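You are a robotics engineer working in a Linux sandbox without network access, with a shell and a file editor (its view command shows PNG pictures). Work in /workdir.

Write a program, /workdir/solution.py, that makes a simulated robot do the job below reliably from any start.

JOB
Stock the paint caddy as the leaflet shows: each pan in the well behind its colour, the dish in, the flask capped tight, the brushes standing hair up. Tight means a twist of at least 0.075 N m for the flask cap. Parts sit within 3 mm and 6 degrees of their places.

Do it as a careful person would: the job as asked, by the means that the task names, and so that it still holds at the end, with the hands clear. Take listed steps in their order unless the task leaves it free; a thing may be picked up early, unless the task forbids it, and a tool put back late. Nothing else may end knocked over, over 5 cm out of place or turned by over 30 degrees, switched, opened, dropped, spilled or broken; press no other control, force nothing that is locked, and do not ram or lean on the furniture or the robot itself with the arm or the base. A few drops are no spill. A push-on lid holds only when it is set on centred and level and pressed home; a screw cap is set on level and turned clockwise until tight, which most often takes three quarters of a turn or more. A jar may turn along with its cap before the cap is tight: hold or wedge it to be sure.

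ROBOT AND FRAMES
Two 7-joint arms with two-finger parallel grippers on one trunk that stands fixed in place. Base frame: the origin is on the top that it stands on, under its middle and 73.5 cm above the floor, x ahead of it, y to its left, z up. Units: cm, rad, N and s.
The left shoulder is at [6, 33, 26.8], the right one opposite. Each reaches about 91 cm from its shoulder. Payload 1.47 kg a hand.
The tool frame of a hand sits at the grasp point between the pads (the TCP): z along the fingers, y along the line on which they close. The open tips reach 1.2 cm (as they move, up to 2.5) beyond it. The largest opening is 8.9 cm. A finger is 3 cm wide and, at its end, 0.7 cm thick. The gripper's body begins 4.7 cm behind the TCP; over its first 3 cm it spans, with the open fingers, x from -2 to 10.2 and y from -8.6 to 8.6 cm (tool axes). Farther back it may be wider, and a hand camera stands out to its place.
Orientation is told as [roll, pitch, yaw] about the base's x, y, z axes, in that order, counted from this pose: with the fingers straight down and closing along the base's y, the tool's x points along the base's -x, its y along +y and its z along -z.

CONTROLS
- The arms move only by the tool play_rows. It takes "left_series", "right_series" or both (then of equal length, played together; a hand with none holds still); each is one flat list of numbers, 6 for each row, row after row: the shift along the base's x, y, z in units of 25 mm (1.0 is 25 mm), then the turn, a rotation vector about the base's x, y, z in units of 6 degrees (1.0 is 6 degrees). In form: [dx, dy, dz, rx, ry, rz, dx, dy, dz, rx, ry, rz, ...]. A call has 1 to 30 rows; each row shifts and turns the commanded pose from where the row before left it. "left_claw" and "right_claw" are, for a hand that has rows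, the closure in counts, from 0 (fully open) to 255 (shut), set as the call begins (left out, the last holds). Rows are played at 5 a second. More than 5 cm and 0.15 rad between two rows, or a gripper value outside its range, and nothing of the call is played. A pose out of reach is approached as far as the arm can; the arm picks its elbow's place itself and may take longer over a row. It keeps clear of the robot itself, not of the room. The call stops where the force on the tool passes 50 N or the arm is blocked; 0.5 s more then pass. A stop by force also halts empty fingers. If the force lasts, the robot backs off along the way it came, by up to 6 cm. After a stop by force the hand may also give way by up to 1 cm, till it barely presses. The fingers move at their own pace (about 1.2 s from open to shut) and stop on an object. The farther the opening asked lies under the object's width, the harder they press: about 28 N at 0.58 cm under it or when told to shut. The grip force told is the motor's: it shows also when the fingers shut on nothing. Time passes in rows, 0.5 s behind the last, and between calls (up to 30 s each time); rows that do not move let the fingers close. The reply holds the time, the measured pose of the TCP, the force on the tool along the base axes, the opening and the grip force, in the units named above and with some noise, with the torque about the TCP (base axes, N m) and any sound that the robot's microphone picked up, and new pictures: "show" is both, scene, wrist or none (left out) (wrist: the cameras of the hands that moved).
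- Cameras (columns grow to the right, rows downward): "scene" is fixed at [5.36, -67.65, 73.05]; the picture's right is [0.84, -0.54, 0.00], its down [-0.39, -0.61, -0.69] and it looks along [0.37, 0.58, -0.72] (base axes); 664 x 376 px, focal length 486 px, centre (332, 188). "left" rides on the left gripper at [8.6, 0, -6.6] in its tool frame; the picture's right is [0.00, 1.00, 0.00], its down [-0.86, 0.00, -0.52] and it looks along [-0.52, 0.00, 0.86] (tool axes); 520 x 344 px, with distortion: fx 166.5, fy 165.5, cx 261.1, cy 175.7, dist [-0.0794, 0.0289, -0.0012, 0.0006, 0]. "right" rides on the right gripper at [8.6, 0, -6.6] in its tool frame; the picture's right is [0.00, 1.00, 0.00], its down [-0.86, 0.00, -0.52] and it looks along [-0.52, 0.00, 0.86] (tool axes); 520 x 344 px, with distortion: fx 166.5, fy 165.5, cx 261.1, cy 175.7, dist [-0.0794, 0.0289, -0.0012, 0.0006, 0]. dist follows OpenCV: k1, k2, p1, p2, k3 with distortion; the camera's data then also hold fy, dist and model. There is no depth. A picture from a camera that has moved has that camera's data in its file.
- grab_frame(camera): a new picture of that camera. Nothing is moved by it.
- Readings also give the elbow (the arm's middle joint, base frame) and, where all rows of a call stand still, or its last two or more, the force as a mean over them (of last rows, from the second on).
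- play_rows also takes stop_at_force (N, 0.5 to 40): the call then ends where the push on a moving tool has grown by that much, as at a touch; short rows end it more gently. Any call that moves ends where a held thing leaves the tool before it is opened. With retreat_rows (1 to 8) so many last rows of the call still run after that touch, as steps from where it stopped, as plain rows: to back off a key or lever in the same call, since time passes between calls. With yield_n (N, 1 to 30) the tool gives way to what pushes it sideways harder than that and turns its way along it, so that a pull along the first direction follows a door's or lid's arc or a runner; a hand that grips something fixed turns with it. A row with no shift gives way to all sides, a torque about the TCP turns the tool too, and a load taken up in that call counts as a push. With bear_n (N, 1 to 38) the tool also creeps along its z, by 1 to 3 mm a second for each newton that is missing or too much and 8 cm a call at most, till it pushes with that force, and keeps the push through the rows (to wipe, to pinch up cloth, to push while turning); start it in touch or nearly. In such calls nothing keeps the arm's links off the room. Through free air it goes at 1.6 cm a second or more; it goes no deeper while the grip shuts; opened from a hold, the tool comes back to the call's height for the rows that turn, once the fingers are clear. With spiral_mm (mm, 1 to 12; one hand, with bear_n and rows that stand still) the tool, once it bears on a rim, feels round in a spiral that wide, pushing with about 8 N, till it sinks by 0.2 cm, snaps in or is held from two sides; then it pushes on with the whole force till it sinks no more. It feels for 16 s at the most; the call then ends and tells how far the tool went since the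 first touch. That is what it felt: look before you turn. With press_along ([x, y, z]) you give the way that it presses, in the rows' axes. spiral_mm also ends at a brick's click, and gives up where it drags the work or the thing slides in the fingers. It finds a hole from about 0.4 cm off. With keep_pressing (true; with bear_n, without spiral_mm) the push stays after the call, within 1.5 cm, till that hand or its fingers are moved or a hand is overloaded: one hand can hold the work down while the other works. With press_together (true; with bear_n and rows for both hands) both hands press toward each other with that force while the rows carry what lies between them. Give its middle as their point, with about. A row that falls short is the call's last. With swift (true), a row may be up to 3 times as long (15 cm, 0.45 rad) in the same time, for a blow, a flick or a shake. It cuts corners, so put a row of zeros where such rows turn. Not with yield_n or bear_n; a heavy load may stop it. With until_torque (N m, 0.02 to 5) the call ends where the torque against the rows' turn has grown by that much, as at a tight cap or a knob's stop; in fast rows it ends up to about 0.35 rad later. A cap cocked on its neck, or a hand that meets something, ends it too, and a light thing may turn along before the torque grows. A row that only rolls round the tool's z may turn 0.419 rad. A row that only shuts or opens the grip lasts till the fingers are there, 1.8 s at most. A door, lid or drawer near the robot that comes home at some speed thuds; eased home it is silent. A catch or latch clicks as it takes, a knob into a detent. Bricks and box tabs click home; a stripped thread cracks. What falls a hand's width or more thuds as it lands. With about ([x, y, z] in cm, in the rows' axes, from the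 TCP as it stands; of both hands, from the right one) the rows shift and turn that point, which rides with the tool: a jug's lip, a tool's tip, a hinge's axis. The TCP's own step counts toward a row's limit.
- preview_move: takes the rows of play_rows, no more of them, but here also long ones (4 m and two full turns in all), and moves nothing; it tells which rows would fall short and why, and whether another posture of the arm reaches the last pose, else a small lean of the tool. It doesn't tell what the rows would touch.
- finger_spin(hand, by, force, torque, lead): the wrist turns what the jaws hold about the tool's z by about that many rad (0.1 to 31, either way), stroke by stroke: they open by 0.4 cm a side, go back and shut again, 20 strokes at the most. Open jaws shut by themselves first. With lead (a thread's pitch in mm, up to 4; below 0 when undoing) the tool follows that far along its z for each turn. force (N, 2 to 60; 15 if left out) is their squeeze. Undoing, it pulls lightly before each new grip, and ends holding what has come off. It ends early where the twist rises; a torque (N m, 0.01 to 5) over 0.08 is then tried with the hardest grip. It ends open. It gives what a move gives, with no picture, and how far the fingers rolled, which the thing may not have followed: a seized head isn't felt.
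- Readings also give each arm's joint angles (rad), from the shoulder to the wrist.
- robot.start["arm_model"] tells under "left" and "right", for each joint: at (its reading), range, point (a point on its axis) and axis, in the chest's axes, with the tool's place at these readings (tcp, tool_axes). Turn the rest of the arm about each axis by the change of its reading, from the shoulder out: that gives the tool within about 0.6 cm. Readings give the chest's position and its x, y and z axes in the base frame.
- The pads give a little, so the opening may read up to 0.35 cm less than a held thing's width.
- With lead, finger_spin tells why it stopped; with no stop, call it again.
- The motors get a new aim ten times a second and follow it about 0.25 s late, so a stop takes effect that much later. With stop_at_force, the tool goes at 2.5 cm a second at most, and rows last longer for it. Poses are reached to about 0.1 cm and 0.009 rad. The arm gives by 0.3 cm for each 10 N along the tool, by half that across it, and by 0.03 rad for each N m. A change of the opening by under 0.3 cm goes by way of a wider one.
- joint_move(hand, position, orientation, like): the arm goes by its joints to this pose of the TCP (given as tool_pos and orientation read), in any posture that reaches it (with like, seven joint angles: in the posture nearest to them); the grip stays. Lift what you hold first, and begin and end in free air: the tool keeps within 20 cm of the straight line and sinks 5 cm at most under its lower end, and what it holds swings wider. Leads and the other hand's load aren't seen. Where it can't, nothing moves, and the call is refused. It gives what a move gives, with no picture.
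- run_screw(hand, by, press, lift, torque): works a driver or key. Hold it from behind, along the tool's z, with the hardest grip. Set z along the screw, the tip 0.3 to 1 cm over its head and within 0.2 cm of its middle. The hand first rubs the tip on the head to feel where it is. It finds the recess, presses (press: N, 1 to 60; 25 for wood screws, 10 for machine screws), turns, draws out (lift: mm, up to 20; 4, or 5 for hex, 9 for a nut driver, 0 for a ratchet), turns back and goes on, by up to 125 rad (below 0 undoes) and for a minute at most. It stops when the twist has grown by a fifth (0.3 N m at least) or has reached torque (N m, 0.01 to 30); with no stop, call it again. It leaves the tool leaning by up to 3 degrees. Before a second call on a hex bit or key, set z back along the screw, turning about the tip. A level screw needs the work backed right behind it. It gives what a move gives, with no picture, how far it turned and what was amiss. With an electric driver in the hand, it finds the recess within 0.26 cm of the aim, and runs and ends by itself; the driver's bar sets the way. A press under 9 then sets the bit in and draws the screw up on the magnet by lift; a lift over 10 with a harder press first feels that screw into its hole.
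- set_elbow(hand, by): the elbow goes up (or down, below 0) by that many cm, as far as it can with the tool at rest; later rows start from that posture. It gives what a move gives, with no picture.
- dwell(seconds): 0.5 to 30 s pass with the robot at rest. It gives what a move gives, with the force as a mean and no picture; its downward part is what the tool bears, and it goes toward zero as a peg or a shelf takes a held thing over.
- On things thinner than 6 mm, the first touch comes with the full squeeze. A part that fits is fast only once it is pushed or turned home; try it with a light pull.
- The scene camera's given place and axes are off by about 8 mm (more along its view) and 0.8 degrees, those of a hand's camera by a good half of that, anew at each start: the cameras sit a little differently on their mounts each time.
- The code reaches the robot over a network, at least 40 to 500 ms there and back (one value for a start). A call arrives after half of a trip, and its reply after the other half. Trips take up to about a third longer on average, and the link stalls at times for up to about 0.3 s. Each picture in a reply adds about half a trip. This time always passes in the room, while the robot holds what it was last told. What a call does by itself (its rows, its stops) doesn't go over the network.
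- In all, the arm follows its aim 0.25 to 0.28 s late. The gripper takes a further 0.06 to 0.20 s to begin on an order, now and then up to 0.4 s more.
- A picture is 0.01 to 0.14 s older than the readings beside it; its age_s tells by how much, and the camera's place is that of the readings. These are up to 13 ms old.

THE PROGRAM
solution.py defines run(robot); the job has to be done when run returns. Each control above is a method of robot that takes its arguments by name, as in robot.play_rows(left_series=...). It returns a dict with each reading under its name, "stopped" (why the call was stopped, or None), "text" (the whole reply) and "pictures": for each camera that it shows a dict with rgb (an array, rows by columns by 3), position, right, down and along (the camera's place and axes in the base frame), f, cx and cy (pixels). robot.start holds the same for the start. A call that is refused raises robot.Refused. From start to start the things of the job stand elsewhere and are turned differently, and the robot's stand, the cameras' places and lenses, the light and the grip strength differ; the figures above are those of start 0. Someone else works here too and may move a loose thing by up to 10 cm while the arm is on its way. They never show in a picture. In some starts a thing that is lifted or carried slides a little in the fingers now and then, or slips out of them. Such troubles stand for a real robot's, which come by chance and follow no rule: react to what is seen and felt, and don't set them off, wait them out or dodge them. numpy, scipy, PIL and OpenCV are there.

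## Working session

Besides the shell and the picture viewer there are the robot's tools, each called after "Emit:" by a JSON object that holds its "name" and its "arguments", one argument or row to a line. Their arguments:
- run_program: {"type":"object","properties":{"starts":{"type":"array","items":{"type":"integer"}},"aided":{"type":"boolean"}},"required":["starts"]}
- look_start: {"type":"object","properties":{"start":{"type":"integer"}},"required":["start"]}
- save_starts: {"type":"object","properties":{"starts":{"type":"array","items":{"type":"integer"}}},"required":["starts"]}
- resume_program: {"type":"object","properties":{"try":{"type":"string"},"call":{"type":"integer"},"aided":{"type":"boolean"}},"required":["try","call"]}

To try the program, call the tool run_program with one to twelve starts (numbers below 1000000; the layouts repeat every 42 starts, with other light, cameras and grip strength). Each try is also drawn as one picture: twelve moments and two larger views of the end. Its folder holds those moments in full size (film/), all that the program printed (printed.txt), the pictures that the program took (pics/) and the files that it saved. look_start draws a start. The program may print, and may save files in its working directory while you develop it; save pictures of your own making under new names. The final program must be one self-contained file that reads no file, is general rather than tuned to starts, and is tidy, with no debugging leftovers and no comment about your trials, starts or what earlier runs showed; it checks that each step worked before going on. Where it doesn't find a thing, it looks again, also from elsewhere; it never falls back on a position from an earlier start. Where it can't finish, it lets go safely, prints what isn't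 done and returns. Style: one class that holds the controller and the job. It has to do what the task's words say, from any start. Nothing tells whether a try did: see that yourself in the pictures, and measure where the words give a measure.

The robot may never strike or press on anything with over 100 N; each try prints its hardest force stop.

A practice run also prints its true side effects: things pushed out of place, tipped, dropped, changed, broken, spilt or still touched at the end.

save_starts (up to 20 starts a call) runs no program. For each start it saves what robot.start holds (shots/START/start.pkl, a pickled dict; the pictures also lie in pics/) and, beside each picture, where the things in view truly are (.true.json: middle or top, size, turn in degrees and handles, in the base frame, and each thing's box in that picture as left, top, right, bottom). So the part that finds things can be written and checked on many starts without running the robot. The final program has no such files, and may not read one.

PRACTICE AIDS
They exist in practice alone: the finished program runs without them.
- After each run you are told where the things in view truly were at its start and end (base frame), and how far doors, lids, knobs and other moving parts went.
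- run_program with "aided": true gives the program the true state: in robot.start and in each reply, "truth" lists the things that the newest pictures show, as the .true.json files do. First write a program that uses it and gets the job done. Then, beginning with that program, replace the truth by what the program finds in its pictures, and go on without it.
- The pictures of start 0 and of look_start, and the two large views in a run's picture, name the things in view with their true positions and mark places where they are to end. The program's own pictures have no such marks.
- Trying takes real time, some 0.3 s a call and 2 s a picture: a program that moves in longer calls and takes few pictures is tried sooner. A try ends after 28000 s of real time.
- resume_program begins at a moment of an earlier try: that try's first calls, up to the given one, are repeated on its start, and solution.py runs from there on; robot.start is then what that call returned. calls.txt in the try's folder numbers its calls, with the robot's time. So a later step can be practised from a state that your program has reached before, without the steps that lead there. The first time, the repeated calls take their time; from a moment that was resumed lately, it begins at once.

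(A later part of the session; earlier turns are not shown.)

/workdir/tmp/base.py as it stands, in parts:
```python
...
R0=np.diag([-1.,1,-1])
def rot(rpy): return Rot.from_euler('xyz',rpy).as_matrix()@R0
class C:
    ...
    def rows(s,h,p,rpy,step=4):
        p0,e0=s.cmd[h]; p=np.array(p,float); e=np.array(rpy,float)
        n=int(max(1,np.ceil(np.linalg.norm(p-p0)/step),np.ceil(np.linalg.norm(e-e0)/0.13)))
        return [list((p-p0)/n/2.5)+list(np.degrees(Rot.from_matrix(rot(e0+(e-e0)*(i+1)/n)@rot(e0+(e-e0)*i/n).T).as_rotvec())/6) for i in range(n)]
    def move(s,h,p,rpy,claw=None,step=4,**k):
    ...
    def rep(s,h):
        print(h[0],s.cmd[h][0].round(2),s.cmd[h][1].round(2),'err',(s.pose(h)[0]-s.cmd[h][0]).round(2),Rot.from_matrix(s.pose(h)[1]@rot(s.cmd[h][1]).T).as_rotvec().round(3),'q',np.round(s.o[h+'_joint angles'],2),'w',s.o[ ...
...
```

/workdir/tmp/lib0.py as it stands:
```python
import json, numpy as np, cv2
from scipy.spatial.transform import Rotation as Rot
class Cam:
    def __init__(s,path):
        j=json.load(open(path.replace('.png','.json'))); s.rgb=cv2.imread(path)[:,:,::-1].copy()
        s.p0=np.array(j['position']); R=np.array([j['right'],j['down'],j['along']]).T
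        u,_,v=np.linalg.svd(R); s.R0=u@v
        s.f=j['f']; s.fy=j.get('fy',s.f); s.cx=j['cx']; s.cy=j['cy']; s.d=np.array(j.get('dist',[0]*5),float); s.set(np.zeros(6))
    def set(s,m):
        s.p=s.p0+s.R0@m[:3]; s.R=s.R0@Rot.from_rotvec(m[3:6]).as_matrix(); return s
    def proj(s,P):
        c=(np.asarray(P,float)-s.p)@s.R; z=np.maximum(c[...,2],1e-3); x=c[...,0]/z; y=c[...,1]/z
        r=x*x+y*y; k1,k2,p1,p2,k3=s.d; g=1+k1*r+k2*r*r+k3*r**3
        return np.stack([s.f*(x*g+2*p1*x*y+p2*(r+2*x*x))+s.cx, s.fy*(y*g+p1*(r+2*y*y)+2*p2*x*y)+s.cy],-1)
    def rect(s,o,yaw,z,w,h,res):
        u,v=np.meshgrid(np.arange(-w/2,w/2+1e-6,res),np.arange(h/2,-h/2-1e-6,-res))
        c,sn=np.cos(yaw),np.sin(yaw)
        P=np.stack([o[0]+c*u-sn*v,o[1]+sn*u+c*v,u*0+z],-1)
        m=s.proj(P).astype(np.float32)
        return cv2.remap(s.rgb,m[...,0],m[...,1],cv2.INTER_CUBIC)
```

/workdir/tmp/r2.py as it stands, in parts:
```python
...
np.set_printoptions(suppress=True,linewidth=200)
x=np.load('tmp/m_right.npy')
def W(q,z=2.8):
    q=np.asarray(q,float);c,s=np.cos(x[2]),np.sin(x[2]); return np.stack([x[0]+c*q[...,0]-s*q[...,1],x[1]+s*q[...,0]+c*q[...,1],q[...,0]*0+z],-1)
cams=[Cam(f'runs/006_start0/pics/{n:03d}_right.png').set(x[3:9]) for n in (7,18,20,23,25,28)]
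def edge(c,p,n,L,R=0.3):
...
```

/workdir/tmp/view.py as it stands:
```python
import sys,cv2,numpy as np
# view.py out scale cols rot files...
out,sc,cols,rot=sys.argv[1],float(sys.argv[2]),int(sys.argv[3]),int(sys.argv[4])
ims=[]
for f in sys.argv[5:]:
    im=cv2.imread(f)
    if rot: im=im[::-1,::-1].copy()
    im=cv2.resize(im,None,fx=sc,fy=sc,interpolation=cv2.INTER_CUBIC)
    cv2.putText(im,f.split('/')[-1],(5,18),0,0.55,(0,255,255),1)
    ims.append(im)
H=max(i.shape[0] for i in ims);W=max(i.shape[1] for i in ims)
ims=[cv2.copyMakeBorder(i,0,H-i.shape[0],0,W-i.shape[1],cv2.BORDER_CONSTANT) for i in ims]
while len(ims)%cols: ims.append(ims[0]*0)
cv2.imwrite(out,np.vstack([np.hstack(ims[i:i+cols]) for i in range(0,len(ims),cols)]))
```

```bash
cd /workdir; head -36 runs/007_start5/printed.txt; cat > tmp/st2.py <<'E'
import json, numpy as np
for s in range(42):
    th={}
    for c in ['scene','left','right']:
        for t in json.load(open(f'shots/{s}/pics/000_{c}.true.json'))['things']: th[t['name']]=t
    o=[]
    for n,t in th.items():
        r=np.hypot(t['centre'][0]-6,t['centre'][1]+33)
        if r<17 and 'pan' in n: o.append(f"{n[:3]}({t['centre'][0]:.0f},{t['centre'][1]:.0f})r{r:.0f}")
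    print(s,th['paint caddy']['centre'][1],' '.join(o),'miss',12-sum('pan' in n for n in th),end=' | ')
E
python3 tmp/st2.py
```

```text
l [36.  5. 20.] [0. 0. 1.] err [-0.08 -0.06  0.05] [-0.001  0.003 -0.002] q [ 0.68 -0.16  0.08  2.3   0.02  1.01 -1.4 ] w 8.87 0.1 F [0.0, 0.4, -0.8]  2.5
[0.02, 0, 0]
[-0.13 -0.05  0.04] [0.002, 0.002, 0.998] [0.675, -0.166, 0.075, 2.302, 0.017, 1.005, -1.403]
[-0.01  0.    0.03] [0.002, 0.002, 0.998] [0.674, -0.164, 0.073, 2.3, 0.016, 1.005, -1.405]
[-0.14  0.03  0.04] [0.0, 0.002, 0.998] [0.674, -0.168, 0.073, 2.304, 0.017, 1.005, -1.405]
[-0.16  0.03  0.03] [0.002, 0.002, 0.998] [0.674, -0.168, 0.073, 2.304, 0.016, 1.005, -1.405]
[-0.08  0.02 -0.1 ] [0.002, 0.002, 0.998] [0.674, -0.162, 0.073, 2.302, 0.016, 1.002, -1.405]
[-0.1  -0.01  0.03] [0.0, 0.002, 0.998] [0.674, -0.164, 0.073, 2.3, 0.016, 1.005, -1.405]
[-0.01  0.07  0.01] [0.0, 0.002, 0.998] [0.672, -0.162, 0.072, 2.3, 0.016, 1.005, -1.408]
[-0.01  0.05  0.01] [0.002, 0.002, 0.998] [0.672, -0.161, 0.072, 2.299, 0.016, 1.005, -1.408]
[-0.03  0.05  0.01] [0.002, 0.002, 0.998] [0.672, -0.161, 0.072, 2.299, 0.016, 1.005, -1.408]
[0, 0.02, 0]
[-0.03  0.03  0.01] [0.002, 0.002, 0.998] [0.672, -0.161, 0.072, 2.299, 0.016, 1.005, -1.408]
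[-0.03  0.01  0.01] [0.002, 0.002, 0.998] [0.672, -0.161, 0.072, 2.299, 0.016, 1.005, -1.408]
[-0.03 -0.01  0.01] [0.002, 0.002, 0.998] [0.672, -0.161, 0.072, 2.299, 0.016, 1.005, -1.408]
[0.09 0.02 0.13] [0.002, 0.002, 0.998] [0.67, -0.161, 0.07, 2.295, 0.016, 1.007, -1.412]
[-0.03 -0.08  0.12] [0.0, 0.002, 0.998] [0.672, -0.162, 0.072, 2.297, 0.016, 1.007, -1.408]
[-0.03 -0.1   0.11] [0.002, 0.002, 0.998] [0.672, -0.162, 0.072, 2.297, 0.016, 1.007, -1.408]
[ 0.02 -0.01 -0.01] [0.002, 0.002, 0.998] [0.67, -0.162, 0.072, 2.3, 0.016, 1.004, -1.41]
[ 0.01 -0.03 -0.01] [0.002, 0.002, 0.998] [0.67, -0.162, 0.072, 2.3, 0.016, 1.004, -1.41]
[0.06 0.03 0.02] [0.002, 0.002, 0.998] [0.67, -0.164, 0.07, 2.302, 0.016, 1.004, -1.412]
[0, 0, -0.04]
[0.05 0.03 0.06] [0.002, 0.002, 0.998] [0.67, -0.164, 0.07, 2.302, 0.016, 1.004, -1.412]
[ 0.03  0.03 -0.05] [0.002, 0.002, 0.998] [0.67, -0.162, 0.07, 2.304, 0.016, 1.0, -1.412]
[0.04 0.02 0.01] [0.002, 0.002, 0.998] [0.67, -0.162, 0.07, 2.304, 0.016, 1.0, -1.412]
[0.03 0.02 0.05] [0.002, 0.002, 0.998] [0.67, -0.162, 0.07, 2.304, 0.016, 1.0, -1.412]
[-0.08  0.07  0.1 ] [0.0, 0.002, 0.998] [0.67, -0.166, 0.07, 2.307, 0.016, 1.0, -1.412]
[-0.11 -0.04  0.03] [0.002, 0.002, 0.998] [0.672, -0.162, 0.072, 2.307, 0.016, 0.998, -1.408]
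[ 0.06  0.05 -0.05] [0.002, 0.002, 0.998] [0.67, -0.159, 0.07, 2.307, 0.016, 0.995, -1.412]
[ 0.05  0.04 -0.  ] [0.002, 0.002, 0.998] [0.67, -0.159, 0.07, 2.307, 0.016, 0.995, -1.412]
[0.05 0.04 0.04] [0.002, 0.002, 0.998] [0.67, -0.159, 0.07, 2.307, 0.016, 0.995, -1.412]
still
[0.05 0.04 0.04] [0.002, 0.002, 0.998] [0.67, -0.159, 0.07, 2.307, 0.016, 0.995, -1.412]
[0.05 0.04 0.04] [0.002, 0.002, 0.998] [0.67, -0.159, 0.07, 2.307, 0.016, 0.995, -1.412]
[0.05 0.04 0.04] [0.002, 0.002, 0.998] [0.67, -0.159, 0.07, 2.307, 0.016, 0.995, -1.412]
down
0 -3.6 ora(16,-26)r12 blu(18,-22)r17 tea(16,-33)r10 gre(11,-20)r14 miss 0 | 1 -2.4 ora(12,-26)r9 gre(16,-21)r16 miss 0 | 2 -3.4 ora(22,-31)r17 bei(18,-21)r17 miss 0 | 3 -3.1 ora(16,-32)r11 blu(17,-25)r13 tea(22,-33)r16 miss 0 | 4 -12.9 ora(14,-44)r14 blu(17,-33)r11 gre(9,-24)r10 miss 0 | 5 -33.5 blu(9,-44)r11 miss 0 | 6 -4.8 ora(12,-23)r12 gre(16,-28)r12 miss 0 | 7 -3.2 ora(21,-33)r15 tea(16,-24)r13 miss 0 | 8 -14.6 ora(12,-39)r9 blu(22,-32)r17 tea(19,-43)r17 gre(20,-38)r15 miss 0 | 9 -3.8 ora(15,-28)r10 pin(15,-24)r13 tea(21,-34)r15 gre(21,-28)r16 miss 0 | 10 -3.7 ora(7,-22)r11 pin(17,-23)r14 miss 0 | 11 -5.0 blu(14,-22)r14 miss 0 | 12 -24.8 ora(10,-47)r14 tea(17,-46)r17 gre(9,-41)r9 miss 0 | 13 -3.1 ora(16,-23)r14 miss 1 | 14 -3.8 ora(21,-32)r15 blu(14,-19)r16 gre(15,-26)r11 miss 0 | 15 -4.6 ora(13,-27)r10 pin(16,-22)r15 blu(11,-17)r17 tea(17,-35)r12 gre(22,-29)r16 miss 0 | 16 -3.3 ora(19,-34)r13 gre(22,-28)r17 miss 1 | 17 -3.0 ora(13,-26)r10 blu(15,-19)r17 bla(21,-27)r16 miss 1 | 18 -4.0  miss 3 | 19 -3.5 ora(14,-27)r10 pin(15,-21)r15 blu(11,-17)r17 miss 0 | 20 -14.8 ora(12,-41)r10 gre(21,-40)r16 miss 1 | 21 -3.9 gre(14,-26)r10 miss 2 | 22 -3.7 ora(13,-23)r13 tea(17,-34)r11 gre(22,-30)r17 miss 0 | 23 -3.5 ora(16,-26)r12 gre(17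,-30)r11 miss 0 | 24 -3.9 tea(21,-32)r15 miss 2 | 25 -4.3 ora(8,-20)r13 pin(17,-30)r11 bei(17,-23)r15 miss 0 | 26 -2.9 ora(18,-22)r16 gre(20,-28)r15 miss 0 | 27 -24.0 blu(11,-42)r10 tea(19,-43)r16 miss 0 | 28 -3.7 ora(15,-32)r9 tea(23,-34)r17 gre(20,-25)r16 miss 0 | 29 -5.7 ora(10,-23)r11 tea(17,-32)r11 gre(10,-18)r16 miss 0 | 30 -3.3 pin(22,-32)r16 gre(16,-26)r12 miss 0 | 31 -4.0 ora(22,-34)r16 gre(16,-22)r15 miss 0 | 32 -13.1 ora(10,-43)r10 blu(16,-33)r10 gre(16,-40)r12 miss 0 | 33 -5.4 tea(17,-21)r16 miss 1 | 34 -4.2 ora(9,-20)r14 gre(16,-30)r11 miss 0 | 35 -23.3 ora(17,-40)r13 gre(10,-46)r14 miss 0 | 36 -2.5 ora(14,-28)r10 miss 0 | 37 -9.5 ora(17,-38)r12 pin(16,-20)r16 blu(19,-28)r14 miss 0 | 38 -4.5 ora(16,-34)r10 blu(18,-22)r17 tea(21,-32)r15 miss 0 | 39 -2.7 ora(15,-27)r11 tea(21,-33)r15 gre(20,-28)r15 miss 0 | 40 -1.8 ora(17,-28)r12 miss 0 | 41 -6.0 ora(18,-33)r12 blu(15,-20)r16 gre(20,-25)r16 miss 0 | 
```

```bash
cd /workdir; sed -n '43,46p' runs/007_start5/printed.txt | cut -c1-260; python3 tmp/view.py tmp/a.png 1 2 0 $(ls runs/007_start5/film/*.png | tail -n 2); ls runs/007_start5/film; cat > tmp/tri.py <<'E'
import sys; sys.path.insert(0,'tmp')
from lib0 import *
from scipy.optimize import least_squares
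m=np.array([0,-.5,-.25,-.004,-.003,-.0024])
def tri(obs):
    cs=[(Cam(f'runs/005_start0/pics/{n:03d}_left.png').set(m),np.array([520-(u-ox)/1.9,344-(v-oy)/1.9])) for n,ox,oy,u,v in obs]
    r=least_squares(lambda p:np.ravel([c.proj(p)-uv for c,uv in cs]),[55,0,10]); print(r.x.round(1),r.fun.round(1))
tri([(4,0,0,377,98),(7,988,0,1167,100)])
tri([(4,0,0,355,494),(7,988,0,1115,490),(9,988,654,1076,1010)])
tri([(4,0,0,988,511),(7,988,0,1721,503),(9,988,654,1750,1021)])
tri([(4,0,0,922,94),(4,0,0,922,94),(7,988,0,1697,99)])
E
python3 tmp/tri.py
```

```text
r [ 30. -55.  20.] [0.  0.  2.4] err [0.03 0.   0.02] [-0.005 -0.002  0.002] q [-0.07 -0.58 -0.61  2.56 -0.36  1.1   0.31] w 8.89 0.0 F [-0.8, 0.3, -0.6]  49.7
3 0 right hand would fall short: row 8, 9, 10 (row 8: joint 4 at its end (1 is at the shoulder); short by 2.0 cm and 0.0 rad; no clear posture reaches the last pose from here; it does with the tool turned by [-0.017, 0.262, 0.0] rad about the base axes)
3 1.57 right hand would fall short: row 8, 9, 10 (row 8: joint 4 at its end (1 is at the shoulder); short by 2.0 cm and 0.0 rad; no clear posture reaches the last pose from here)
3 -1.57 right hand would fall short: row 8, 9, 10 (row 8: joint 4 at its end (1 is at the shoulder); short by 2.0 cm and 0.0 rad; no clear posture reaches the last pose from here)
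00_0s.png
01_6s.png
02_12s.png
03_18s.png
04_24s.png
05_30s.png
06_36s.png
07_41s.png
08_46s.png
09_51s.png
10_56s.png
11_58s.png
[66.  17.1 26.5] [ 0.   0.1  0.  -0.1]
[51.1 17.5  0.5] [-0.1  0.2 -0.   0.1  0.1 -0.2]
[ 50.4 -24.7   0.3] [-0.4  1.1 -0.1 -0.3  0.5 -0.7]
[ 65.2 -25.   26.5] [ 0.   0.1  0.   0.1  0.  -0.2]
```

View /workdir/tmp/a.png

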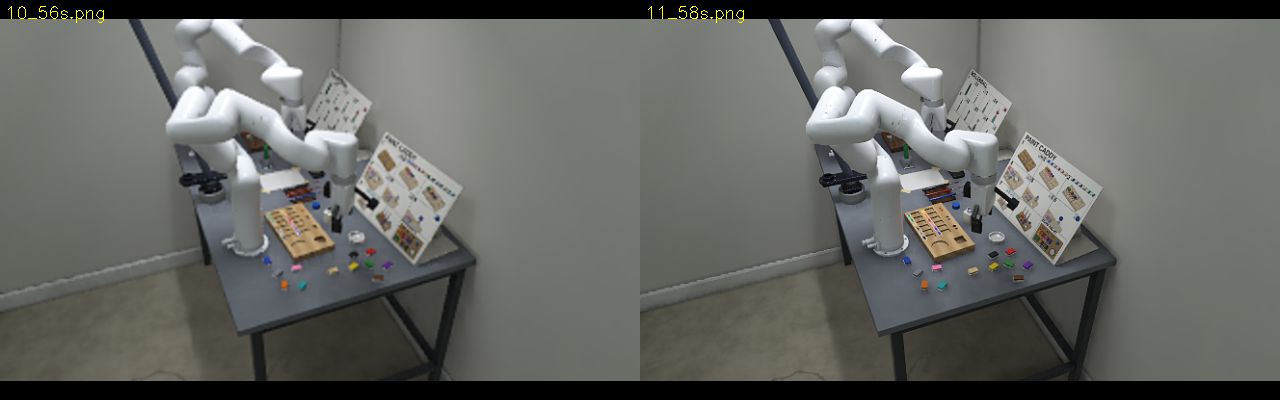

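```bash
cd /workdir; cat >> tmp/base.py <<'E'
    def prev(c,h,pts):
        import re
        sv=c.cmd[h]; rows=[]
        for p,e in pts:
            rows.append(list((np.array(p)-c.cmd[h][0])/2.5)+list(np.degrees(Rot.from_matrix(rot(e)@rot(c.cmd[h][1]).T).as_rotvec())/6)); c.cmd[h]=(np.array(p,float),np.array(e,float))
        c.cmd[h]=sv
        t=c.r.preview_move(**{h+'_series':[float(x) for r in rows for x in r]})['text']
        m=re.search(r'\(row (\d+): (.*?); short by ([\d.]+) cm and ([\d.]+)',t)
        return 'ok' if not m else f"{m[1]}/{len(pts)}:{m[2][:24].replace('the arm would meet the r','body').replace(' at its end (1 is','')}:{m[3]}"
    def line(c,a,b,n):
        return [(np.array(a[0])+(np.array(b[0])-np.array(a[0]))*i/n,np.array(a[1])+(np.array(b[1])-np.array(a[1]))*i/n) for i in range(1,n+1)]
E
cat tmp/base.py > solution.py; cat >> solution.py <<'E'
def run(robot):
    c=C(robot)
    c.move('left',[36,15,20],[0,0,1.57],claw=130)
    h='right'
    c.move(h,[20,-65,30],[0,0,0.5],claw=130)
    c.move(h,[32,-45,20],[0,0,2.0])
    c.o=robot.set_elbow(hand=h,by=20); print(c.o['text'][-150:]); c.rep(h)
    for r in (9,11,13.3):
      for d in (0,0.4,0.8,1.2,1.57):
        o=[]
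        for tilt in (0.35,0.5,0.65,0.8,0.95):
          for side in (0,1):
            # hand leans toward azimuth d; side 0: camera on the low side
            yaw=d+np.pi*(1-side); pit=tilt*(1 if side else -1)
            if side and d<0.3: yaw+=0.25
            lean=np.array([np.sin(tilt)*np.cos(d),np.sin(tilt)*np.sin(d),np.cos(tilt)])
            p=np.array([6+r,-33,0.9])+2.4*lean
            a=([32,-33,14],[0,0,yaw]); b=(p+[0,0,7],[0,pit,yaw])
            o.append(c.prev(h,c.line(c.cmd[h],a,2)+c.line(a,b,2)+[(p,b[1])]))
        print(r,d,o)
    for park in (([25,-58,35],[0,0,2.0]),([6,-70,35],[0,0,1.5]),([-15,-62,35],[0,0,1.0]),([-28,-45,35],[0,0,0.5])):
        c.move(h,*park); c.o=robot.set_elbow(hand=h,by=20)
        o=[]
        for x,y in ((19,-22),(19,-28),(19,-33),(19,-37),(16,-28),(14,-24),(11,-22)):
            for yaw in (1.57,-1.0):
                yy=yaw if yaw>0 else 4.71
                a=([30,-10,12],[0,0,yy]); b=([x,y,12],[0,0,yy])
                o.append(c.prev('left',c.line(c.cmd['left'],a,3)+[b,([x,y,5.3 if x==19 else 3],b[1])]))
        print(park,o)
E
```

```text
(no output)
```

Emit:
{"name": "run_program", "arguments": {
  "starts": [5],
  "aided": true
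}}

```text
start 5: the program ran to its end; ended at 131 s after 218 calls; force stops 0; side effects: none; picture: runs/008_start5/film.png
truly, at the start (base frame, cm): paint caddy middle [23.3, -33.5, 1.4], turned -85.0 degrees; yellow paint pan middle [34.0, -57.0, 0.7], turned -68.0 degrees; orange paint pan middle [10.5, -56.5, 0.7], turned -27.0 degrees; red paint pan middle [42.3, -52.4, 0.7], turned -76.0 degrees; pink paint pan middle [16.7, -50.7, 0.7], turned -98.0 degrees; purple paint pan middle [44.5, -60.5, 0.7], turned -69.0 degrees; blue paint pan middle [8.7, -43.8, 0.7], turned 4.0 degrees; teal paint pan middle [15.5, -58.8, 0.7], turned -55.0 degrees; green paint pan middle [39.2, -57.6, 0.7], turned -145.0 degrees; beige paint pan middle [27.0, -56.3, 0.7], turned -88.0 degrees; brown paint pan middle [39.1, -64.5, 0.7], turned -111.0 degrees; grey paint pan middle [10.2, -50.6, 0.7], turned -58.0 degrees; black paint pan middle [36.4, -51.6, 0.7], turned -77.0 degrees; mixing dish middle [41.1, -44.2, 0.9], turned -61.0 degrees; square water flask middle [36.3, -31.2, 3.1], turned -155.0 degrees; thin red brush middle [34.1, -11.2, 1.7], turned -88.0 degrees
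truly, at the end (base frame, cm): paint caddy middle [23.3, -33.5, 1.4], turned -85.0 degrees; yellow paint pan middle [34.0, -57.0, 0.7], turned -68.0 degrees; orange paint pan middle [10.5, -56.5, 0.7], turned -27.0 degrees; red paint pan middle [42.3, -52.4, 0.7], turned -76.0 degrees; pink paint pan middle [16.7, -50.7, 0.7], turned -98.0 degrees; purple paint pan middle [44.5, -60.5, 0.7], turned -69.0 degrees; blue paint pan middle [8.7, -43.8, 0.7], turned 4.0 degrees; teal paint pan middle [15.5, -58.8, 0.7], turned -55.0 degrees; green paint pan middle [39.2, -57.6, 0.7], turned -145.0 degrees; beige paint pan middle [27.0, -56.3, 0.7], turned -88.0 degrees; brown paint pan middle [39.1, -64.5, 0.7], turned -111.0 degrees; grey paint pan middle [10.2, -50.6, 0.7], turned -58.0 degrees; black paint pan middle [36.4, -51.6, 0.7], turned -77.0 degrees; mixing dish middle [41.1, -44.2, 0.9], turned -61.0 degrees; square water flask middle [36.3, -31.2, 3.1], turned -155.0 degrees; thin red brush middle [34.1, -11.2, 1.7], turned -88.0 degrees
.7]  88.7
([25, -58, 35], [0, 0, 2.0]) ['4/5:the arm would meet the o:1.4', '4/5:the arm would meet the o:1.1', '4/5:the arm would meet the o:5.2', '4/5:the arm would meet the o:4.6', '4/5:the arm would meet the o:7.8', '4/5:the arm would meet the o:6.7', '4/5:body:3.3', '4/5:the arm would meet the o:2.2', '4/5:the arm would meet the o:7.8', '4/5:the arm would meet the o:7.4', '4/5:the arm would meet the o:6.1', '4/5:the arm would meet the o:6.0', '4/5:the arm would meet the o:6.8', '4/5:the arm would meet the o:7.3']
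r [  6. -70.  35.] [0.  0.  1.5] err [-0.2   0.14  0.19] [ 0.002 -0.003 -0.001] q [-0.97 -0.42 -0.48  2.05 -0.19  1.48  0.25] w 4.32 0.1 F [0.5, -0.9, -0.7]  99.6
([6, -70, 35], [0, 0, 1.5]) ['4/5:the arm would meet the o:1.0', '4/5:the arm would meet the o:1.1', '4/5:the arm would meet the o:4.8', '4/5:the arm would meet the o:4.7', '4/5:the arm would meet the o:8.6', '4/5:the arm would meet the o:8.3', '4/5:the arm would meet the o:11.9', '4/5:the arm would meet the o:11.0', '4/5:the arm would meet the o:7.0', '4/5:the arm would meet the o:7.1', '4/5:the arm would meet the o:6.1', '4/5:the arm would meet the o:6.2', '4/5:the arm would meet the o:6.5', '4/5:the arm would meet the o:6.6']
r [-15. -62.  35.] [0. 0. 1.] err [ 0.03  0.02 -0.15] [-0.002  0.001 -0.001] q [-1.66 -0.45 -0.42  2.09 -0.18  1.47  0.13] w 4.32 0.0 F [0.5, -0.1, 0.7]  110.7
([-15, -62, 35], [0, 0, 1.0]) ['ok', 'ok', '4/5:the arm would meet the o:4.6', '4/5:the arm would meet the o:4.6', '4/5:the arm would meet the o:8.2', '4/5:the arm would meet the o:8.2', '4/5:the arm would meet the o:10.8', '4/5:the arm would meet the o:11.0', '4/5:the arm would meet the o:6.2', '4/5:the arm would meet the o:6.2', '4/5:the arm would meet the o:3.7', '4/5:the arm would meet the o:3.6', '4/5:the arm would meet the o:3.4', '4/5:the arm would meet the o:3.5']
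r [-28. -45.  35.] [0.  0.  0.5] err [ 0.12 -0.09 -0.02] [ 0.001 -0.002  0.002] q [-2.28 -0.44 -0.4   2.08 -0.17  1.48  0.01] w 4.32 0.1 F [1.1, -0.4, -0.4]  122.4
([-28, -45, 35], [0, 0, 0.5]) ['ok', 'ok', '4/5:the arm would meet the o:3.4', '4/5:the arm would meet the o:3.4', '4/5:the arm would meet the o:7.2', '4/5:the arm would meet the o:7.4', '4/5:the arm would meet the o:10.2', '4/5:the arm would meet the o:10.3', '4/5:the arm would meet the o:5.0', '4/5:the arm would meet the o:4.9', '4/5:the arm would meet the o:3.5', '4/5:the arm would meet the o:3.8', '4/5:the arm would meet the o:4.1', '4/5:the arm would meet the o:4.4']
```

```bash
cd /workdir; head -c 2900 runs/008_start5/printed.txt | tr -d "'"
```

```text
l [36. 15. 20.] [0.   0.   1.57] err [-0.21 -0.04 -0.02] [ 0.002 -0.003  0.002] q [ 0.51 -0.38  0.04  2.5   0.01  1.02 -1.03] w 4.33 0.2 F [0.1, 0.2, -0.7]  3.4
r [ 20. -65.  30.] [0.  0.  0.5] err [-0.04  0.19 -0.05] [0.    0.    0.001] q [-1.18 -0.45  0.01  2.27  0.01  1.32  1.48] w 4.32 0.0 F [0.5, 0.5, 0.9]  5.5
r [ 32. -45.  20.] [0. 0. 2.] err [-0.16  0.17  0.27] [0.002 0.001 0.002] q [-0.61 -0.65  0.16  2.67  0.11  1.11  0.61] w 4.32 0.1 F [0.4, 0.0, -0.9]  9.0
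of reach, approached as far as the arm can: row 1
chest position: [-0.01, 0.01, 26.79]
chest axes: [[1.0, 0.0, 0.0], [0.0, 1.0, 0.0], [0.0, 0.0, 1.0]]
r [ 32. -45.  20.] [0. 0. 2.] err [-0.12  0.09  0.25] [0. 0. 0.] q [-0.61 -0.64  0.16  2.68  0.11  1.11  0.61] w 4.32 0.0 F [-0.3, 0.3, -0.1]  10.2
9 0 [4/5:body:0.5, 4/5:body:4.8, 4/5:body:0.4, 4/5:body:3.0, 5/5:body:7.0, 4/5:body:0.8, 5/5:body:6.7, 4/5:body:0.5, 5/5:body:6.7, 4/5:body:0.7]
9 0.4 [4/5:body:1.5, 4/5:body:4.6, 4/5:body:1.2, 4/5:body:2.9, 4/5:body:1.0, 4/5:body:1.5, 4/5:body:0.8, 4/5:body:0.8, 4/5:body:0.7, 4/5:body:0.8]
9 0.8 [4/5:body:2.2, 4/5:body:3.2, 4/5:body:2.0, 4/5:body:4.0, 4/5:body:1.8, 4/5:body:1.7, 4/5:body:1.6, 4/5:body:1.5, 4/5:body:1.6, 4/5:body:1.6]
9 1.2 [4/5:body:2.9, 4/5:body:2.6, 4/5:body:2.3, 4/5:body:2.6, 4/5:body:2.2, 4/5:body:2.9, 4/5:body:2.2, 4/5:body:2.4, 4/5:body:2.4, 4/5:body:2.3]
9 1.57 [4/5:body:5.5, 4/5:body:5.6, 4/5:body:5.2, 4/5:body:5.4, 4/5:body:4.8, 4/5:body:4.8, 4/5:body:4.3, 4/5:body:4.9, 4/5:body:3.6, 4/5:body:3.2]
11 0 [ok, 4/5:body:2.5, ok, 4/5:body:0.6, ok, ok, ok, ok, ok, ok]
11 0.4 [ok, 4/5:body:2.4, ok, 5/5:body:7.1, ok, ok, ok, ok, ok, ok]
11 0.8 [4/5:body:0.6, 4/5:body:1.3, 4/5:body:0.5, 4/5:body:1.2, 5/5:body:6.9, 5/5:body:6.9, 5/5:body:6.7, 5/5:body:4.1, 5/5:body:2.3, 5/5:body:4.7]
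11 1.2 [4/5:body:0.7, 4/5:body:0.7, 4/5:body:0.6, 4/5:body:0.6, 4/5:body:0.4, 4/5:body:0.7, 4/5:body:0.4, 4/5:body:0.5, 4/5:body:0.5, 4/5:body:0.3]
11 1.57 [4/5:body:3.4, 4/5:body:3.3, 4/5:body:3.0, 4/5:body:3.0, 4/5:body:2.2, 4/5:body:2.2, 4/5:body:1.4, 4/5:body:1.5, 4/5:body:1.2, 4/5:body:1.1]
13.3 0 [ok, 5/5:body:5.6, ok, ok, ok, ok, ok, ok, ok, ok]
13.3 0.4 [ok, 5/5:body:5.9, ok, ok, ok, ok, ok, ok, ok, ok]
13.3 0.8 [ok, ok, ok, ok, ok, ok, ok, ok, ok, ok]
13.3 1.2 [ok, ok, ok, ok, ok, ok, ok, ok, ok, ok]
13.3 1.57 [4/5:body:1.0, 4/5:body:0.8, 4/5:body:0.4, 4/5:body:1.0, 5/5:body:3.2, 5/5:body:3.0, 5/5:body:3.2, 5/5:body:3.0, ok, ok]
r [ 25. -58.  35.] [0. 0. 2.] err [-0.34 -0.17 -0.02] [ 0.001 -0.002 -0.002] q [-0.74 -0.56 -0.14  2.2  -0.07  1.5   0.29] w 4.32 0.0 F [-0.6, 0.1, 0.7]  88.7
([25, -
```

```bash
cd /workdir; cat tmp/base.py > solution.py; cat >> solution.py <<'E'
def run(robot):
    c=C(robot)
    c.move('left',[36,25,25],[0,0,1.57],claw=130)
    h='right'
    c.move(h,[20,-65,30],[0,0,0.5],claw=130)
    c.move(h,[32,-35,20],[0,0,3.0])
    for claw,z,ds in ((125,0.15,(0,0.5,1.0)),(148,2.95,(1.0,1.3,1.57,-1.3,-1.57))):
      c.move(h,[32,-35,20],[0,0,3.0],claw=claw)
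      for d in ds:
        for side in (0,1):
          o=[]
          for tilt in (0.15,0.3,0.45,0.6,0.75,0.95):
            yaw=(d+np.pi*(1-side))%(2*np.pi); pit=tilt*(1 if side else -1)
            if side and d==0: yaw+=0.2
            lean=np.array([np.sin(tilt)*np.cos(d),np.sin(tilt)*np.sin(d),np.cos(tilt)])
            P=lambda r:np.array([6+r,-33,z+1.5*np.sin(tilt)])+2.4*lean
            a=([32,-33,14],[0,0,yaw]); b=(P(20),[0,pit,yaw])
            rs=np.r_[18,17,16.5,np.arange(16,7.5,-0.4)]
            t=c.prev(h,c.line(c.cmd[h],a,2)+c.line(a,b,2)+[(P(r),b[1]) for r in rs])
            if t=='ok': o.append('ok'); continue
            k=int(t.split('/')[0])-5
            o.append(f"{rs[k]+float(t.split(':')[-1]):.1f}{t.split(':')[1][0]}" if k>=0 else t)
          print(claw,d,side,' '.join(o))
E
```

```text
(no output)
```

Emit:
{"name": "run_program", "arguments": {
  "starts": [5]
}}

```text
start 5: the program ran to its end; ended at 63 s after 101 calls; force stops 0; side effects: none; picture: runs/009_start5/film.png
truly, at the start (base frame, cm): paint caddy middle [23.3, -33.5, 1.4], turned -85.0 degrees; yellow paint pan middle [34.0, -57.0, 0.7], turned -68.0 degrees; orange paint pan middle [10.5, -56.5, 0.7], turned -27.0 degrees; red paint pan middle [42.3, -52.4, 0.7], turned -76.0 degrees; pink paint pan middle [16.7, -50.7, 0.7], turned -98.0 degrees; purple paint pan middle [44.5, -60.5, 0.7], turned -69.0 degrees; blue paint pan middle [8.7, -43.8, 0.7], turned 4.0 degrees; teal paint pan middle [15.5, -58.8, 0.7], turned -55.0 degrees; green paint pan middle [39.2, -57.6, 0.7], turned -145.0 degrees; beige paint pan middle [27.0, -56.3, 0.7], turned -88.0 degrees; brown paint pan middle [39.1, -64.5, 0.7], turned -111.0 degrees; grey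 paint pan middle [10.2, -50.6, 0.7], turned -58.0 degrees; black paint pan middle [36.4, -51.6, 0.7], turned -77.0 degrees; mixing dish middle [41.1, -44.2, 0.9], turned -61.0 degrees; square water flask middle [36.3, -31.2, 3.1], turned -155.0 degrees; thin red brush middle [34.1, -11.2, 1.7], turned -88.0 degrees
truly, at the end (base frame, cm): paint caddy middle [23.3, -33.5, 1.4], turned -85.0 degrees; yellow paint pan middle [34.0, -57.0, 0.7], turned -68.0 degrees; orange paint pan middle [10.5, -56.5, 0.7], turned -27.0 degrees; red paint pan middle [42.3, -52.4, 0.7], turned -76.0 degrees; pink paint pan middle [16.7, -50.7, 0.7], turned -98.0 degrees; purple paint pan middle [44.5, -60.5, 0.7], turned -69.0 degrees; blue paint pan middle [8.7, -43.8, 0.7], turned 4.0 degrees; teal paint pan middle [15.5, -58.8, 0.7], turned -55.0 degrees; green paint pan middle [39.2, -57.6, 0.7], turned -145.0 degrees; beige paint pan middle [27.0, -56.3, 0.7], turned -88.0 degrees; brown paint pan middle [39.1, -64.5, 0.7], turned -111.0 degrees; grey paint pan middle [10.2, -50.6, 0.7], turned -58.0 degrees; black paint pan middle [36.4, -51.6, 0.7], turned -77.0 degrees; mixing dish middle [41.1, -44.2, 0.9], turned -61.0 degrees; square water flask middle [36.3, -31.2, 3.1], turned -155.0 degrees; thin red brush middle [34.1, -11.2, 1.7], turned -88.0 degrees
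l [36. 25. 25.] [0.   0.   1.57] err [-0.29 -0.06  0.14] [ 0.     0.002 -0.003] q [ 0.35 -0.58 -0.07  2.5  -0.04  1.23 -1.27] w 4.33 0.2 F [-0.3, 0.5, -0.6]  3.5
r [ 20. -65.  30.] [0.  0.  0.5] err [-0.04  0.2  -0.08] [-0.003  0.001  0.001] q [-1.18 -0.45  0.02  2.27  0.    1.32  1.48] w 4.32 0.0 F [0.6, 0.7, 0.0]  5.8
r [ 32. -35.  20.] [0. 0. 3.] err [-0.09  0.12 -0.01] [-0.002 -0.002  0.003] q [-0.22 -0.75  0.13  2.74  0.09  1.14 -0.02] w 4.32 0.1 F [0.8, 0.0, -0.1]  10.8
r [ 32. -35.  20.] [0. 0. 3.] err [-0.05  0.12 -0.04] [-0.001 -0.004  0.002] q [-0.22 -0.75  0.13  2.74  0.1   1.14 -0.02] w 4.53 0.0 F [0.7, -0.4, 1.0]  12.5
125 0 0 13.6b 9.6b 8.6b 8.4b 8.2b 8.1b
125 0 1 16.7j 14.6b 12.7b 11.1b 8.8b 8.6b
125 0.5 0 13.9b 10.2b 9.9b 9.7b 9.5b 9.3b
125 0.5 1 16.4j 13.9b 12.3b 10.5b 9.5b 9.4b
125 1.0 0 14.7j 11.6b 11.2b 10.9b 10.9b 10.7b
125 1.0 1 16.1b 13.2j 11.0b 11.1b 11.0b 10.7b
r [ 32. -35.  20.] [0. 0. 3.] err [-0.05  0.12 -0.05] [-0.001 -0.004  0.002] q [-0.22 -0.75  0.13  2.75  0.1   1.14 -0.02] w 3.72 0.0 F [-0.4, 0.8, 0.7]  31.8
148 1.0 0 13.6j 11.5b 11.4b 11.3b 11.3b 11.1b
148 1.0 1 14.7j 12.5j 11.4b 11.6b 11.2b 11.1b
148 1.3 0 14.7j 12.4b 12.0b 11.6b 11.5b 11.4b
148 1.3 1 14.8j 12.8j 12.0b 11.7b 11.5b 11.4b
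148 1.57 0 15.8j 14.0j 13.6b 13.5b 13.4b 12.8b
148 1.57 1 16.0j 14.0b 13.5b 13.3b 13.4b 12.9b
148 -1.3 0 14.9j 12.8b 12.0b 11.6b 11.5b 11.5b
148 -1.3 1 14.9j 12.9b 11.9b 11.6b 11.5b 11.4b
148 -1.57 0 16.4j 14.6j 13.8b 13.3b 13.2b 12.9b
148 -1.57 1 16.3j 14.6j 13.9b 13.4b 13.2b 12.8b
```

```bash
mkdir -p /workdir/src; cd /workdir; cat > src/10_geom.py <<'E'

# ---------------------------------------------------------------- geometry

def turn(yaw=0.0, pitch=0.0, roll=0.0):
    """Rotation matrix: roll about x, then pitch about y, then yaw about z."""
    (cz, cy, cx), (sz, sy, sx) = np.cos([yaw, pitch, roll]), np.sin([yaw, pitch, roll])
    return np.array([[cz * cy, cz * sy * sx - sz * cx, cz * sy * cx + sz * sx],
                     [sz * cy, sz * sy * sx + cz * cx, sz * sy * cx - cz * sx],
                     [-sy, cy * sx, cy * cx]])


def frame(origin=(0, 0, 0), axes=np.eye(3)):
    result = np.eye(4)
    result[:3, :3], result[:3, 3] = axes, origin
    return result


def inverse(pose):
    return frame(-pose[:3, 3] @ pose[:3, :3], pose[:3, :3].T)


def apply(pose, points):
    return np.asarray(points, float) @ pose[:3, :3].T + pose[:3, 3]


def wrap(angle, period=2 * np.pi):
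    return (angle + period / 2) % period - period / 2


def heading(vector):
    return np.arctan2(vector[1], vector[0])


def length(vector):
    return np.linalg.norm(vector, axis=-1)


def spin_of(axes):
    return Rotation.from_matrix(axes).as_rotvec()


def tool_frame(stance):
    """The tool's frame for a stance (x, y, z, pitch, yaw); the jaws always close level."""
    return frame(stance[:3], turn(stance[4], stance[3]) @ FINGERS_DOWN)


def outline(half_x, half_y, corner=0.0):
    """Anticlockwise outline of a rectangle with rounded corners; a circle if all three are equal."""
    steps = np.arange(7.5, 90, 15) if corner else [45.0]
    points = []
    for quarter, signs in enumerate([(1, 1), (-1, 1), (-1, -1), (1, -1)]):
        for angle in np.radians(90 * quarter + np.array(steps)):
            bulge = corner * 1.005 * np.array([np.cos(angle), np.sin(angle)])
            points.append(np.array([half_x - corner, half_y - corner]) * signs + bulge)
    return np.array(points)


def circle(radius):
    return outline(radius, radius, radius)


def solid(*prisms, marks=()):
    """Edge model of a stack of convex prisms (lower outline, z, upper outline, z, rims that show).

    It holds points along the edges with the normals of the two faces that meet there, and each
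    prism's planes. Marks are further outlines (outline, z) that lie on a top face.
    """
    rows, hulls, corners, up = [], [], [], np.array([0.0, 0.0, 1.0])

    def add(start, end, face_a, face_b, smooth):
        count = max(1, round(length(end - start) / 0.3))
        for share in (np.arange(count) + 0.5) / count:
            rows.append(np.r_[start + share * (end - start), (end - start) / length(end - start),
                              face_a, face_b, smooth, len(hulls)])

    for lower, z_low, upper, z_high, rims in prisms:
        low, high = (np.c_[ring, np.full(len(ring), z)] for ring, z in ((lower, z_low), (upper, z_high)))
        sides = np.cross(np.roll(low, -1, 0) - low, high - low)
        sides /= length(sides)[:, None]
        for i in range(len(low)):
            add(low[i], high[i], sides[i - 1], sides[i], len(low) > 4)
            if "low" in rims:
                add(low[i - 1], low[i], sides[i - 1], -up, False)
            if "high" in rims:
                add(high[i - 1], high[i], sides[i - 1], up, False)
        hulls.append((np.vstack([sides, up, -up]), np.r_[(sides * low).sum(1), z_high, -z_low]))
        corners += [low, high]
    for ring, z in marks:
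        for i in range(len(ring)):
            add(np.r_[ring[i - 1], z], np.r_[ring[i], z], up, up, False)
    rows = np.array(rows)
    return SimpleNamespace(points=rows[:, :3], along=rows[:, 3:6], face_a=rows[:, 6:9], face_b=rows[:, 9:12],
                           smooth=rows[:, 12] > 0, prism=rows[:, 13], hulls=hulls, corners=np.vstack(corners))


def hidden_by(hull, points, eye):
    """Which of the points a convex hull hides from the eye."""
    normals, offsets = hull
    room, rate = offsets - 0.02 - points @ normals.T, (eye - points) @ normals.T
    reach = room / np.where(np.abs(rate) < 1e-9, 1e-9, rate)
    return np.where(rate < 0, reach, 0).max(1) < np.where(rate >= 0, reach, 1).min(1)


def tip_reach(opening):
    """How far the finger tips stand beyond the TCP; they swing forward as they close."""
    return np.sqrt(5.5 ** 2 - (opening / 2 - 0.9) ** 2) - 3.0

E
cat > src/20_vision.py <<'E'

# ---------------------------------------------------------------- pictures

def project(view, points):
    """Pixel places of points; those behind the camera or far beside it land outside the picture."""
    local = (points - view.pose[:3, 3]) @ view.pose[:3, :3]
    depth = np.maximum(local[..., 2], 1e-3)
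    x, y = np.clip(local[..., 0] / depth, -4, 4), np.clip(local[..., 1] / depth, -4, 4)
    k1, k2, p1, p2, k3 = view.dist
    square = x * x + y * y
    gain = 1 + square * (k1 + square * (k2 + square * k3))
    bent = np.stack([x * gain + 2 * p1 * x * y + p2 * (square + 2 * x * x),
                     y * gain + 2 * p2 * x * y + p1 * (square + 2 * y * y)], -1)
    return bent * view.focal + view.centre


def sample(image, pixels):
    """Interpolated values of an image at an array of pixel places; zero outside."""
    flat = np.clip(pixels.reshape(-1, 2), -9, 9999).astype(np.float32)
    padded = np.pad(flat, ((0, 1024 - len(flat) % 1024), (0, 0))).reshape(-1, 1024, 2)
    values = cv2.remap(image, padded, None, cv2.INTER_LINEAR)
    return values.reshape(-1, *image.shape[2:])[:len(flat)].reshape(pixels.shape[:-1] + image.shape[2:])


def make_view(picture, mount, opening):
    """A hand camera's picture with its corrected pose, its edge strengths and the hand masked out."""
    axes = Rotation.from_matrix(np.array([picture[key] for key in ("right", "down", "along")]).T).as_matrix()
    view = SimpleNamespace(told=frame(picture["position"], axes), rgb=picture["rgb"].astype(np.float32),
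                           focal=np.array([picture["f"], picture.get("fy", picture["f"])]),
                           centre=np.array([picture["cx"], picture["cy"]]),
                           dist=np.array(picture.get("dist", np.zeros(5)), float))
    view.tool = view.told @ inverse(CAMERA_ON_TOOL)
    remount(view, mount)
    fine = cv2.resize(np.log(view.rgb + 25), None, fx=2, fy=2, interpolation=cv2.INTER_CUBIC)
    fine = cv2.GaussianBlur(fine, (0, 0), 0.8)
    across, down = (cv2.Sobel(fine, cv2.CV_32F, dx, 1 - dx, scale=0.25) for dx in (1, 0))
    view.edges = np.dstack([(a * b).mean(2) for a, b in ((across, across), (across, down), (down, down))])
    view.free = np.zeros(view.rgb.shape[:2], np.float32)
    view.free[3:-3, 3:-3] = 1
    for piece in hand_pieces(opening)[:-2]:
        corners = cv2.convexHull(project(view, apply(view.tool, piece)).astype(np.float32))
        cv2.fillConvexPoly(view.free, np.round(corners).astype(np.int32), 0)
    return view


def remount(view, mount):
    view.pose = view.told @ frame(mount[:3], Rotation.from_rotvec(mount[3:]).as_matrix())


def edge_strength(view, pixels, normals):
    """Size of the colour gradient along the normals, and across them."""
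    tensor = sample(view.edges, 2 * pixels + 0.5)
    nx, ny = normals[..., 0], normals[..., 1]
    square = tensor[..., 0] * nx * nx + 2 * tensor[..., 1] * nx * ny + tensor[..., 2] * ny * ny
    return np.sqrt(np.maximum(square, 0)), np.sqrt(np.maximum(tensor[..., 0] + tensor[..., 2] - square, 0))


def visible_edges(view, shape, pose, screens=()):
    """Edge points of a shape that the view shows, their normals in the picture, and the share unmasked."""
    eye = apply(inverse(pose), view.pose[:3, 3])
    front_a, front_b = (((eye - shape.points) * face).sum(1) > 0 for face in (shape.face_a, shape.face_b))
    index = np.flatnonzero(np.where(shape.smooth, front_a ^ front_b, front_a | front_b))
    for number, hull in enumerate(shape.hulls):
        index = index[(shape.prism[index] == number) | ~hidden_by(hull, shape.points[index], eye)]
    world, total = apply(pose, shape.points[index]), max(len(index), 1)
    pixels = project(view, world)
    shown = sample(view.free, pixels) > 0.9
    for to_screen, hull in screens:
        shown &= ~hidden_by(hull, apply(to_screen, world), apply(to_screen, view.pose[:3, 3]))
    index, pixels = index[shown], pixels[shown]
    step = project(view, apply(pose, shape.points[index] + 0.02 * shape.along[index])) - pixels
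    return shape.points[index], step[:, ::-1] * (1, -1) / (length(step)[:, None] + 1e-9), len(index) / total


def edge_match(view, pixels, normals):
    """Near 1 where the picture has a clean edge across the normal, near 0 where it has none."""
    along, across = edge_strength(view, pixels, normals)
    return (along - across) / (along + across + 0.035)


def shape_score(views, shape, pose, screens=()):
    """How well a shape's edges lie on edges of the pictures, and the largest share that one of them shows."""
    matches, shares = [np.zeros(4)], [0.0]
    for view in views:
        points, normals, share = visible_edges(view, shape, pose, screens)
        matches.append(edge_match(view, project(view, apply(pose, points)), normals))
        shares.append(share)
    return float(np.concatenate(matches).mean()), max(shares)


def scan_shape(views, shape, poses, shifts, screens=()):
    """The best of all the poses, each tried at all the shifts."""
    best = (-np.inf, poses[0])
    for pose in poses:
        total, count = np.zeros(len(shifts)), 8
        for view in views:
            points, normals, _ = visible_edges(view, shape, pose, screens)
            total += edge_match(view, project(view, apply(pose, points) + shifts[:, None]), normals).sum(1)
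            count += len(points)
        if total.max() / count > best[0]:
            best = (total.max() / count, frame(shifts[total.argmax()]) @ pose)
    return best[1]


def fit_shape(views, shape, pose_of, spreads, screens=()):
    """Slide a shape's edges onto those of the pictures.

    pose_of turns parameters into a pose; they start at zero and are believed to within their spreads.
    """
    spreads = np.array(spreads, float)
    values = np.zeros(len(spreads))
    for reach in (2.0, 1.5, 1.0, 1.0):
        pose, offsets = pose_of(values), np.arange(-reach, reach + 0.01, 0.25)
        nudged = [pose_of(values + 1e-3 * unit) for unit in np.eye(len(values))]
        slopes, gaps, weights = [np.zeros((0, len(values)))], [np.zeros(0)], [np.zeros(0)]
        for view in views:
            points, normals, _ = visible_edges(view, shape, pose, screens)
            pixels, rows = project(view, apply(pose, points)), np.arange(len(points))
            profile, _ = edge_strength(view, pixels[:, None] + offsets[:, None] * normals[:, None], normals[:, None])
            crest = (profile[:, 1:-1] >= profile[:, :-2]) & (profile[:, 1:-1] > profile[:, 2:])
            peak = (crest * profile[:, 1:-1] * np.exp(-(offsets[1:-1] / reach) ** 2)).argmax(1)
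            before, top, after = (profile[rows, peak + i] for i in range(3))
            shift = np.clip(0.5 * (before - after) / np.minimum(before - 2 * top + after, -1e-9), -1, 1)
            gaps.append(offsets[peak + 1] + 0.25 * shift)
            weights.append(crest[rows, peak] * top ** 2 / (top ** 2 + 0.05 ** 2))
            slopes.append(np.stack([((project(view, apply(other, points)) - pixels) * normals).sum(1) / 1e-3
                                    for other in nudged], 1))
        slope, gap, weight, step = np.vstack(slopes), np.concatenate(gaps), np.concatenate(weights), 0 * values
        for _ in range(5):
            trust = weight / (1 + ((gap - slope @ step) / (0.4 * reach)) ** 2)
            step = np.linalg.solve(slope.T * trust @ slope + np.diag(spreads ** -2),
                                   slope.T * trust @ gap - values / spreads ** 2)
        values = values + step
    return pose_of(values)

E
cat > tmp/fing.py <<'E'
import sys; sys.path.insert(0,'tmp')
from lib0 import *
x=np.load('tmp/m_right.npy')
ims=[]
for n in (34,28):
    c=Cam(f'runs/006_start0/pics/{n:03d}_right.png').set(x[3:9])
    Rc=np.array([[0,1,0],[-.8564,0,-.5163],[-.5163,0,.8564]]).T
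    R=c.R0@Rc.T; p=c.p0-R@[8.63,0,-6.6]
    y,z=np.meshgrid(np.arange(-9,9,.02),np.arange(-7,3.5,.02))
    m=c.proj(np.stack([y*0+1.5,y,z],-1)@R.T+p).astype(np.float32)
    im=cv2.remap(c.rgb,m[...,0],m[...,1],cv2.INTER_CUBIC)[:,:,::-1]; im=(255*(im/255.)**.5).astype(np.uint8).copy()
    for a in range(-9,9): cv2.line(im,(450+50*a,0),(450+50*a,600),(0,255,0),1); cv2.putText(im,str(a),(452+50*a,12),0,.4,(0,0,255))
    for a in range(-7,4): cv2.line(im,(0,350+50*a),(900,350+50*a),(0,255,0),1); cv2.putText(im,str(a),(2,348+50*a),0,.4,(0,0,255))
    ims.append(im)
cv2.imwrite('tmp/a.png',np.hstack(ims))
E
python3 tmp/fing.py
```

```text
(no output)
```

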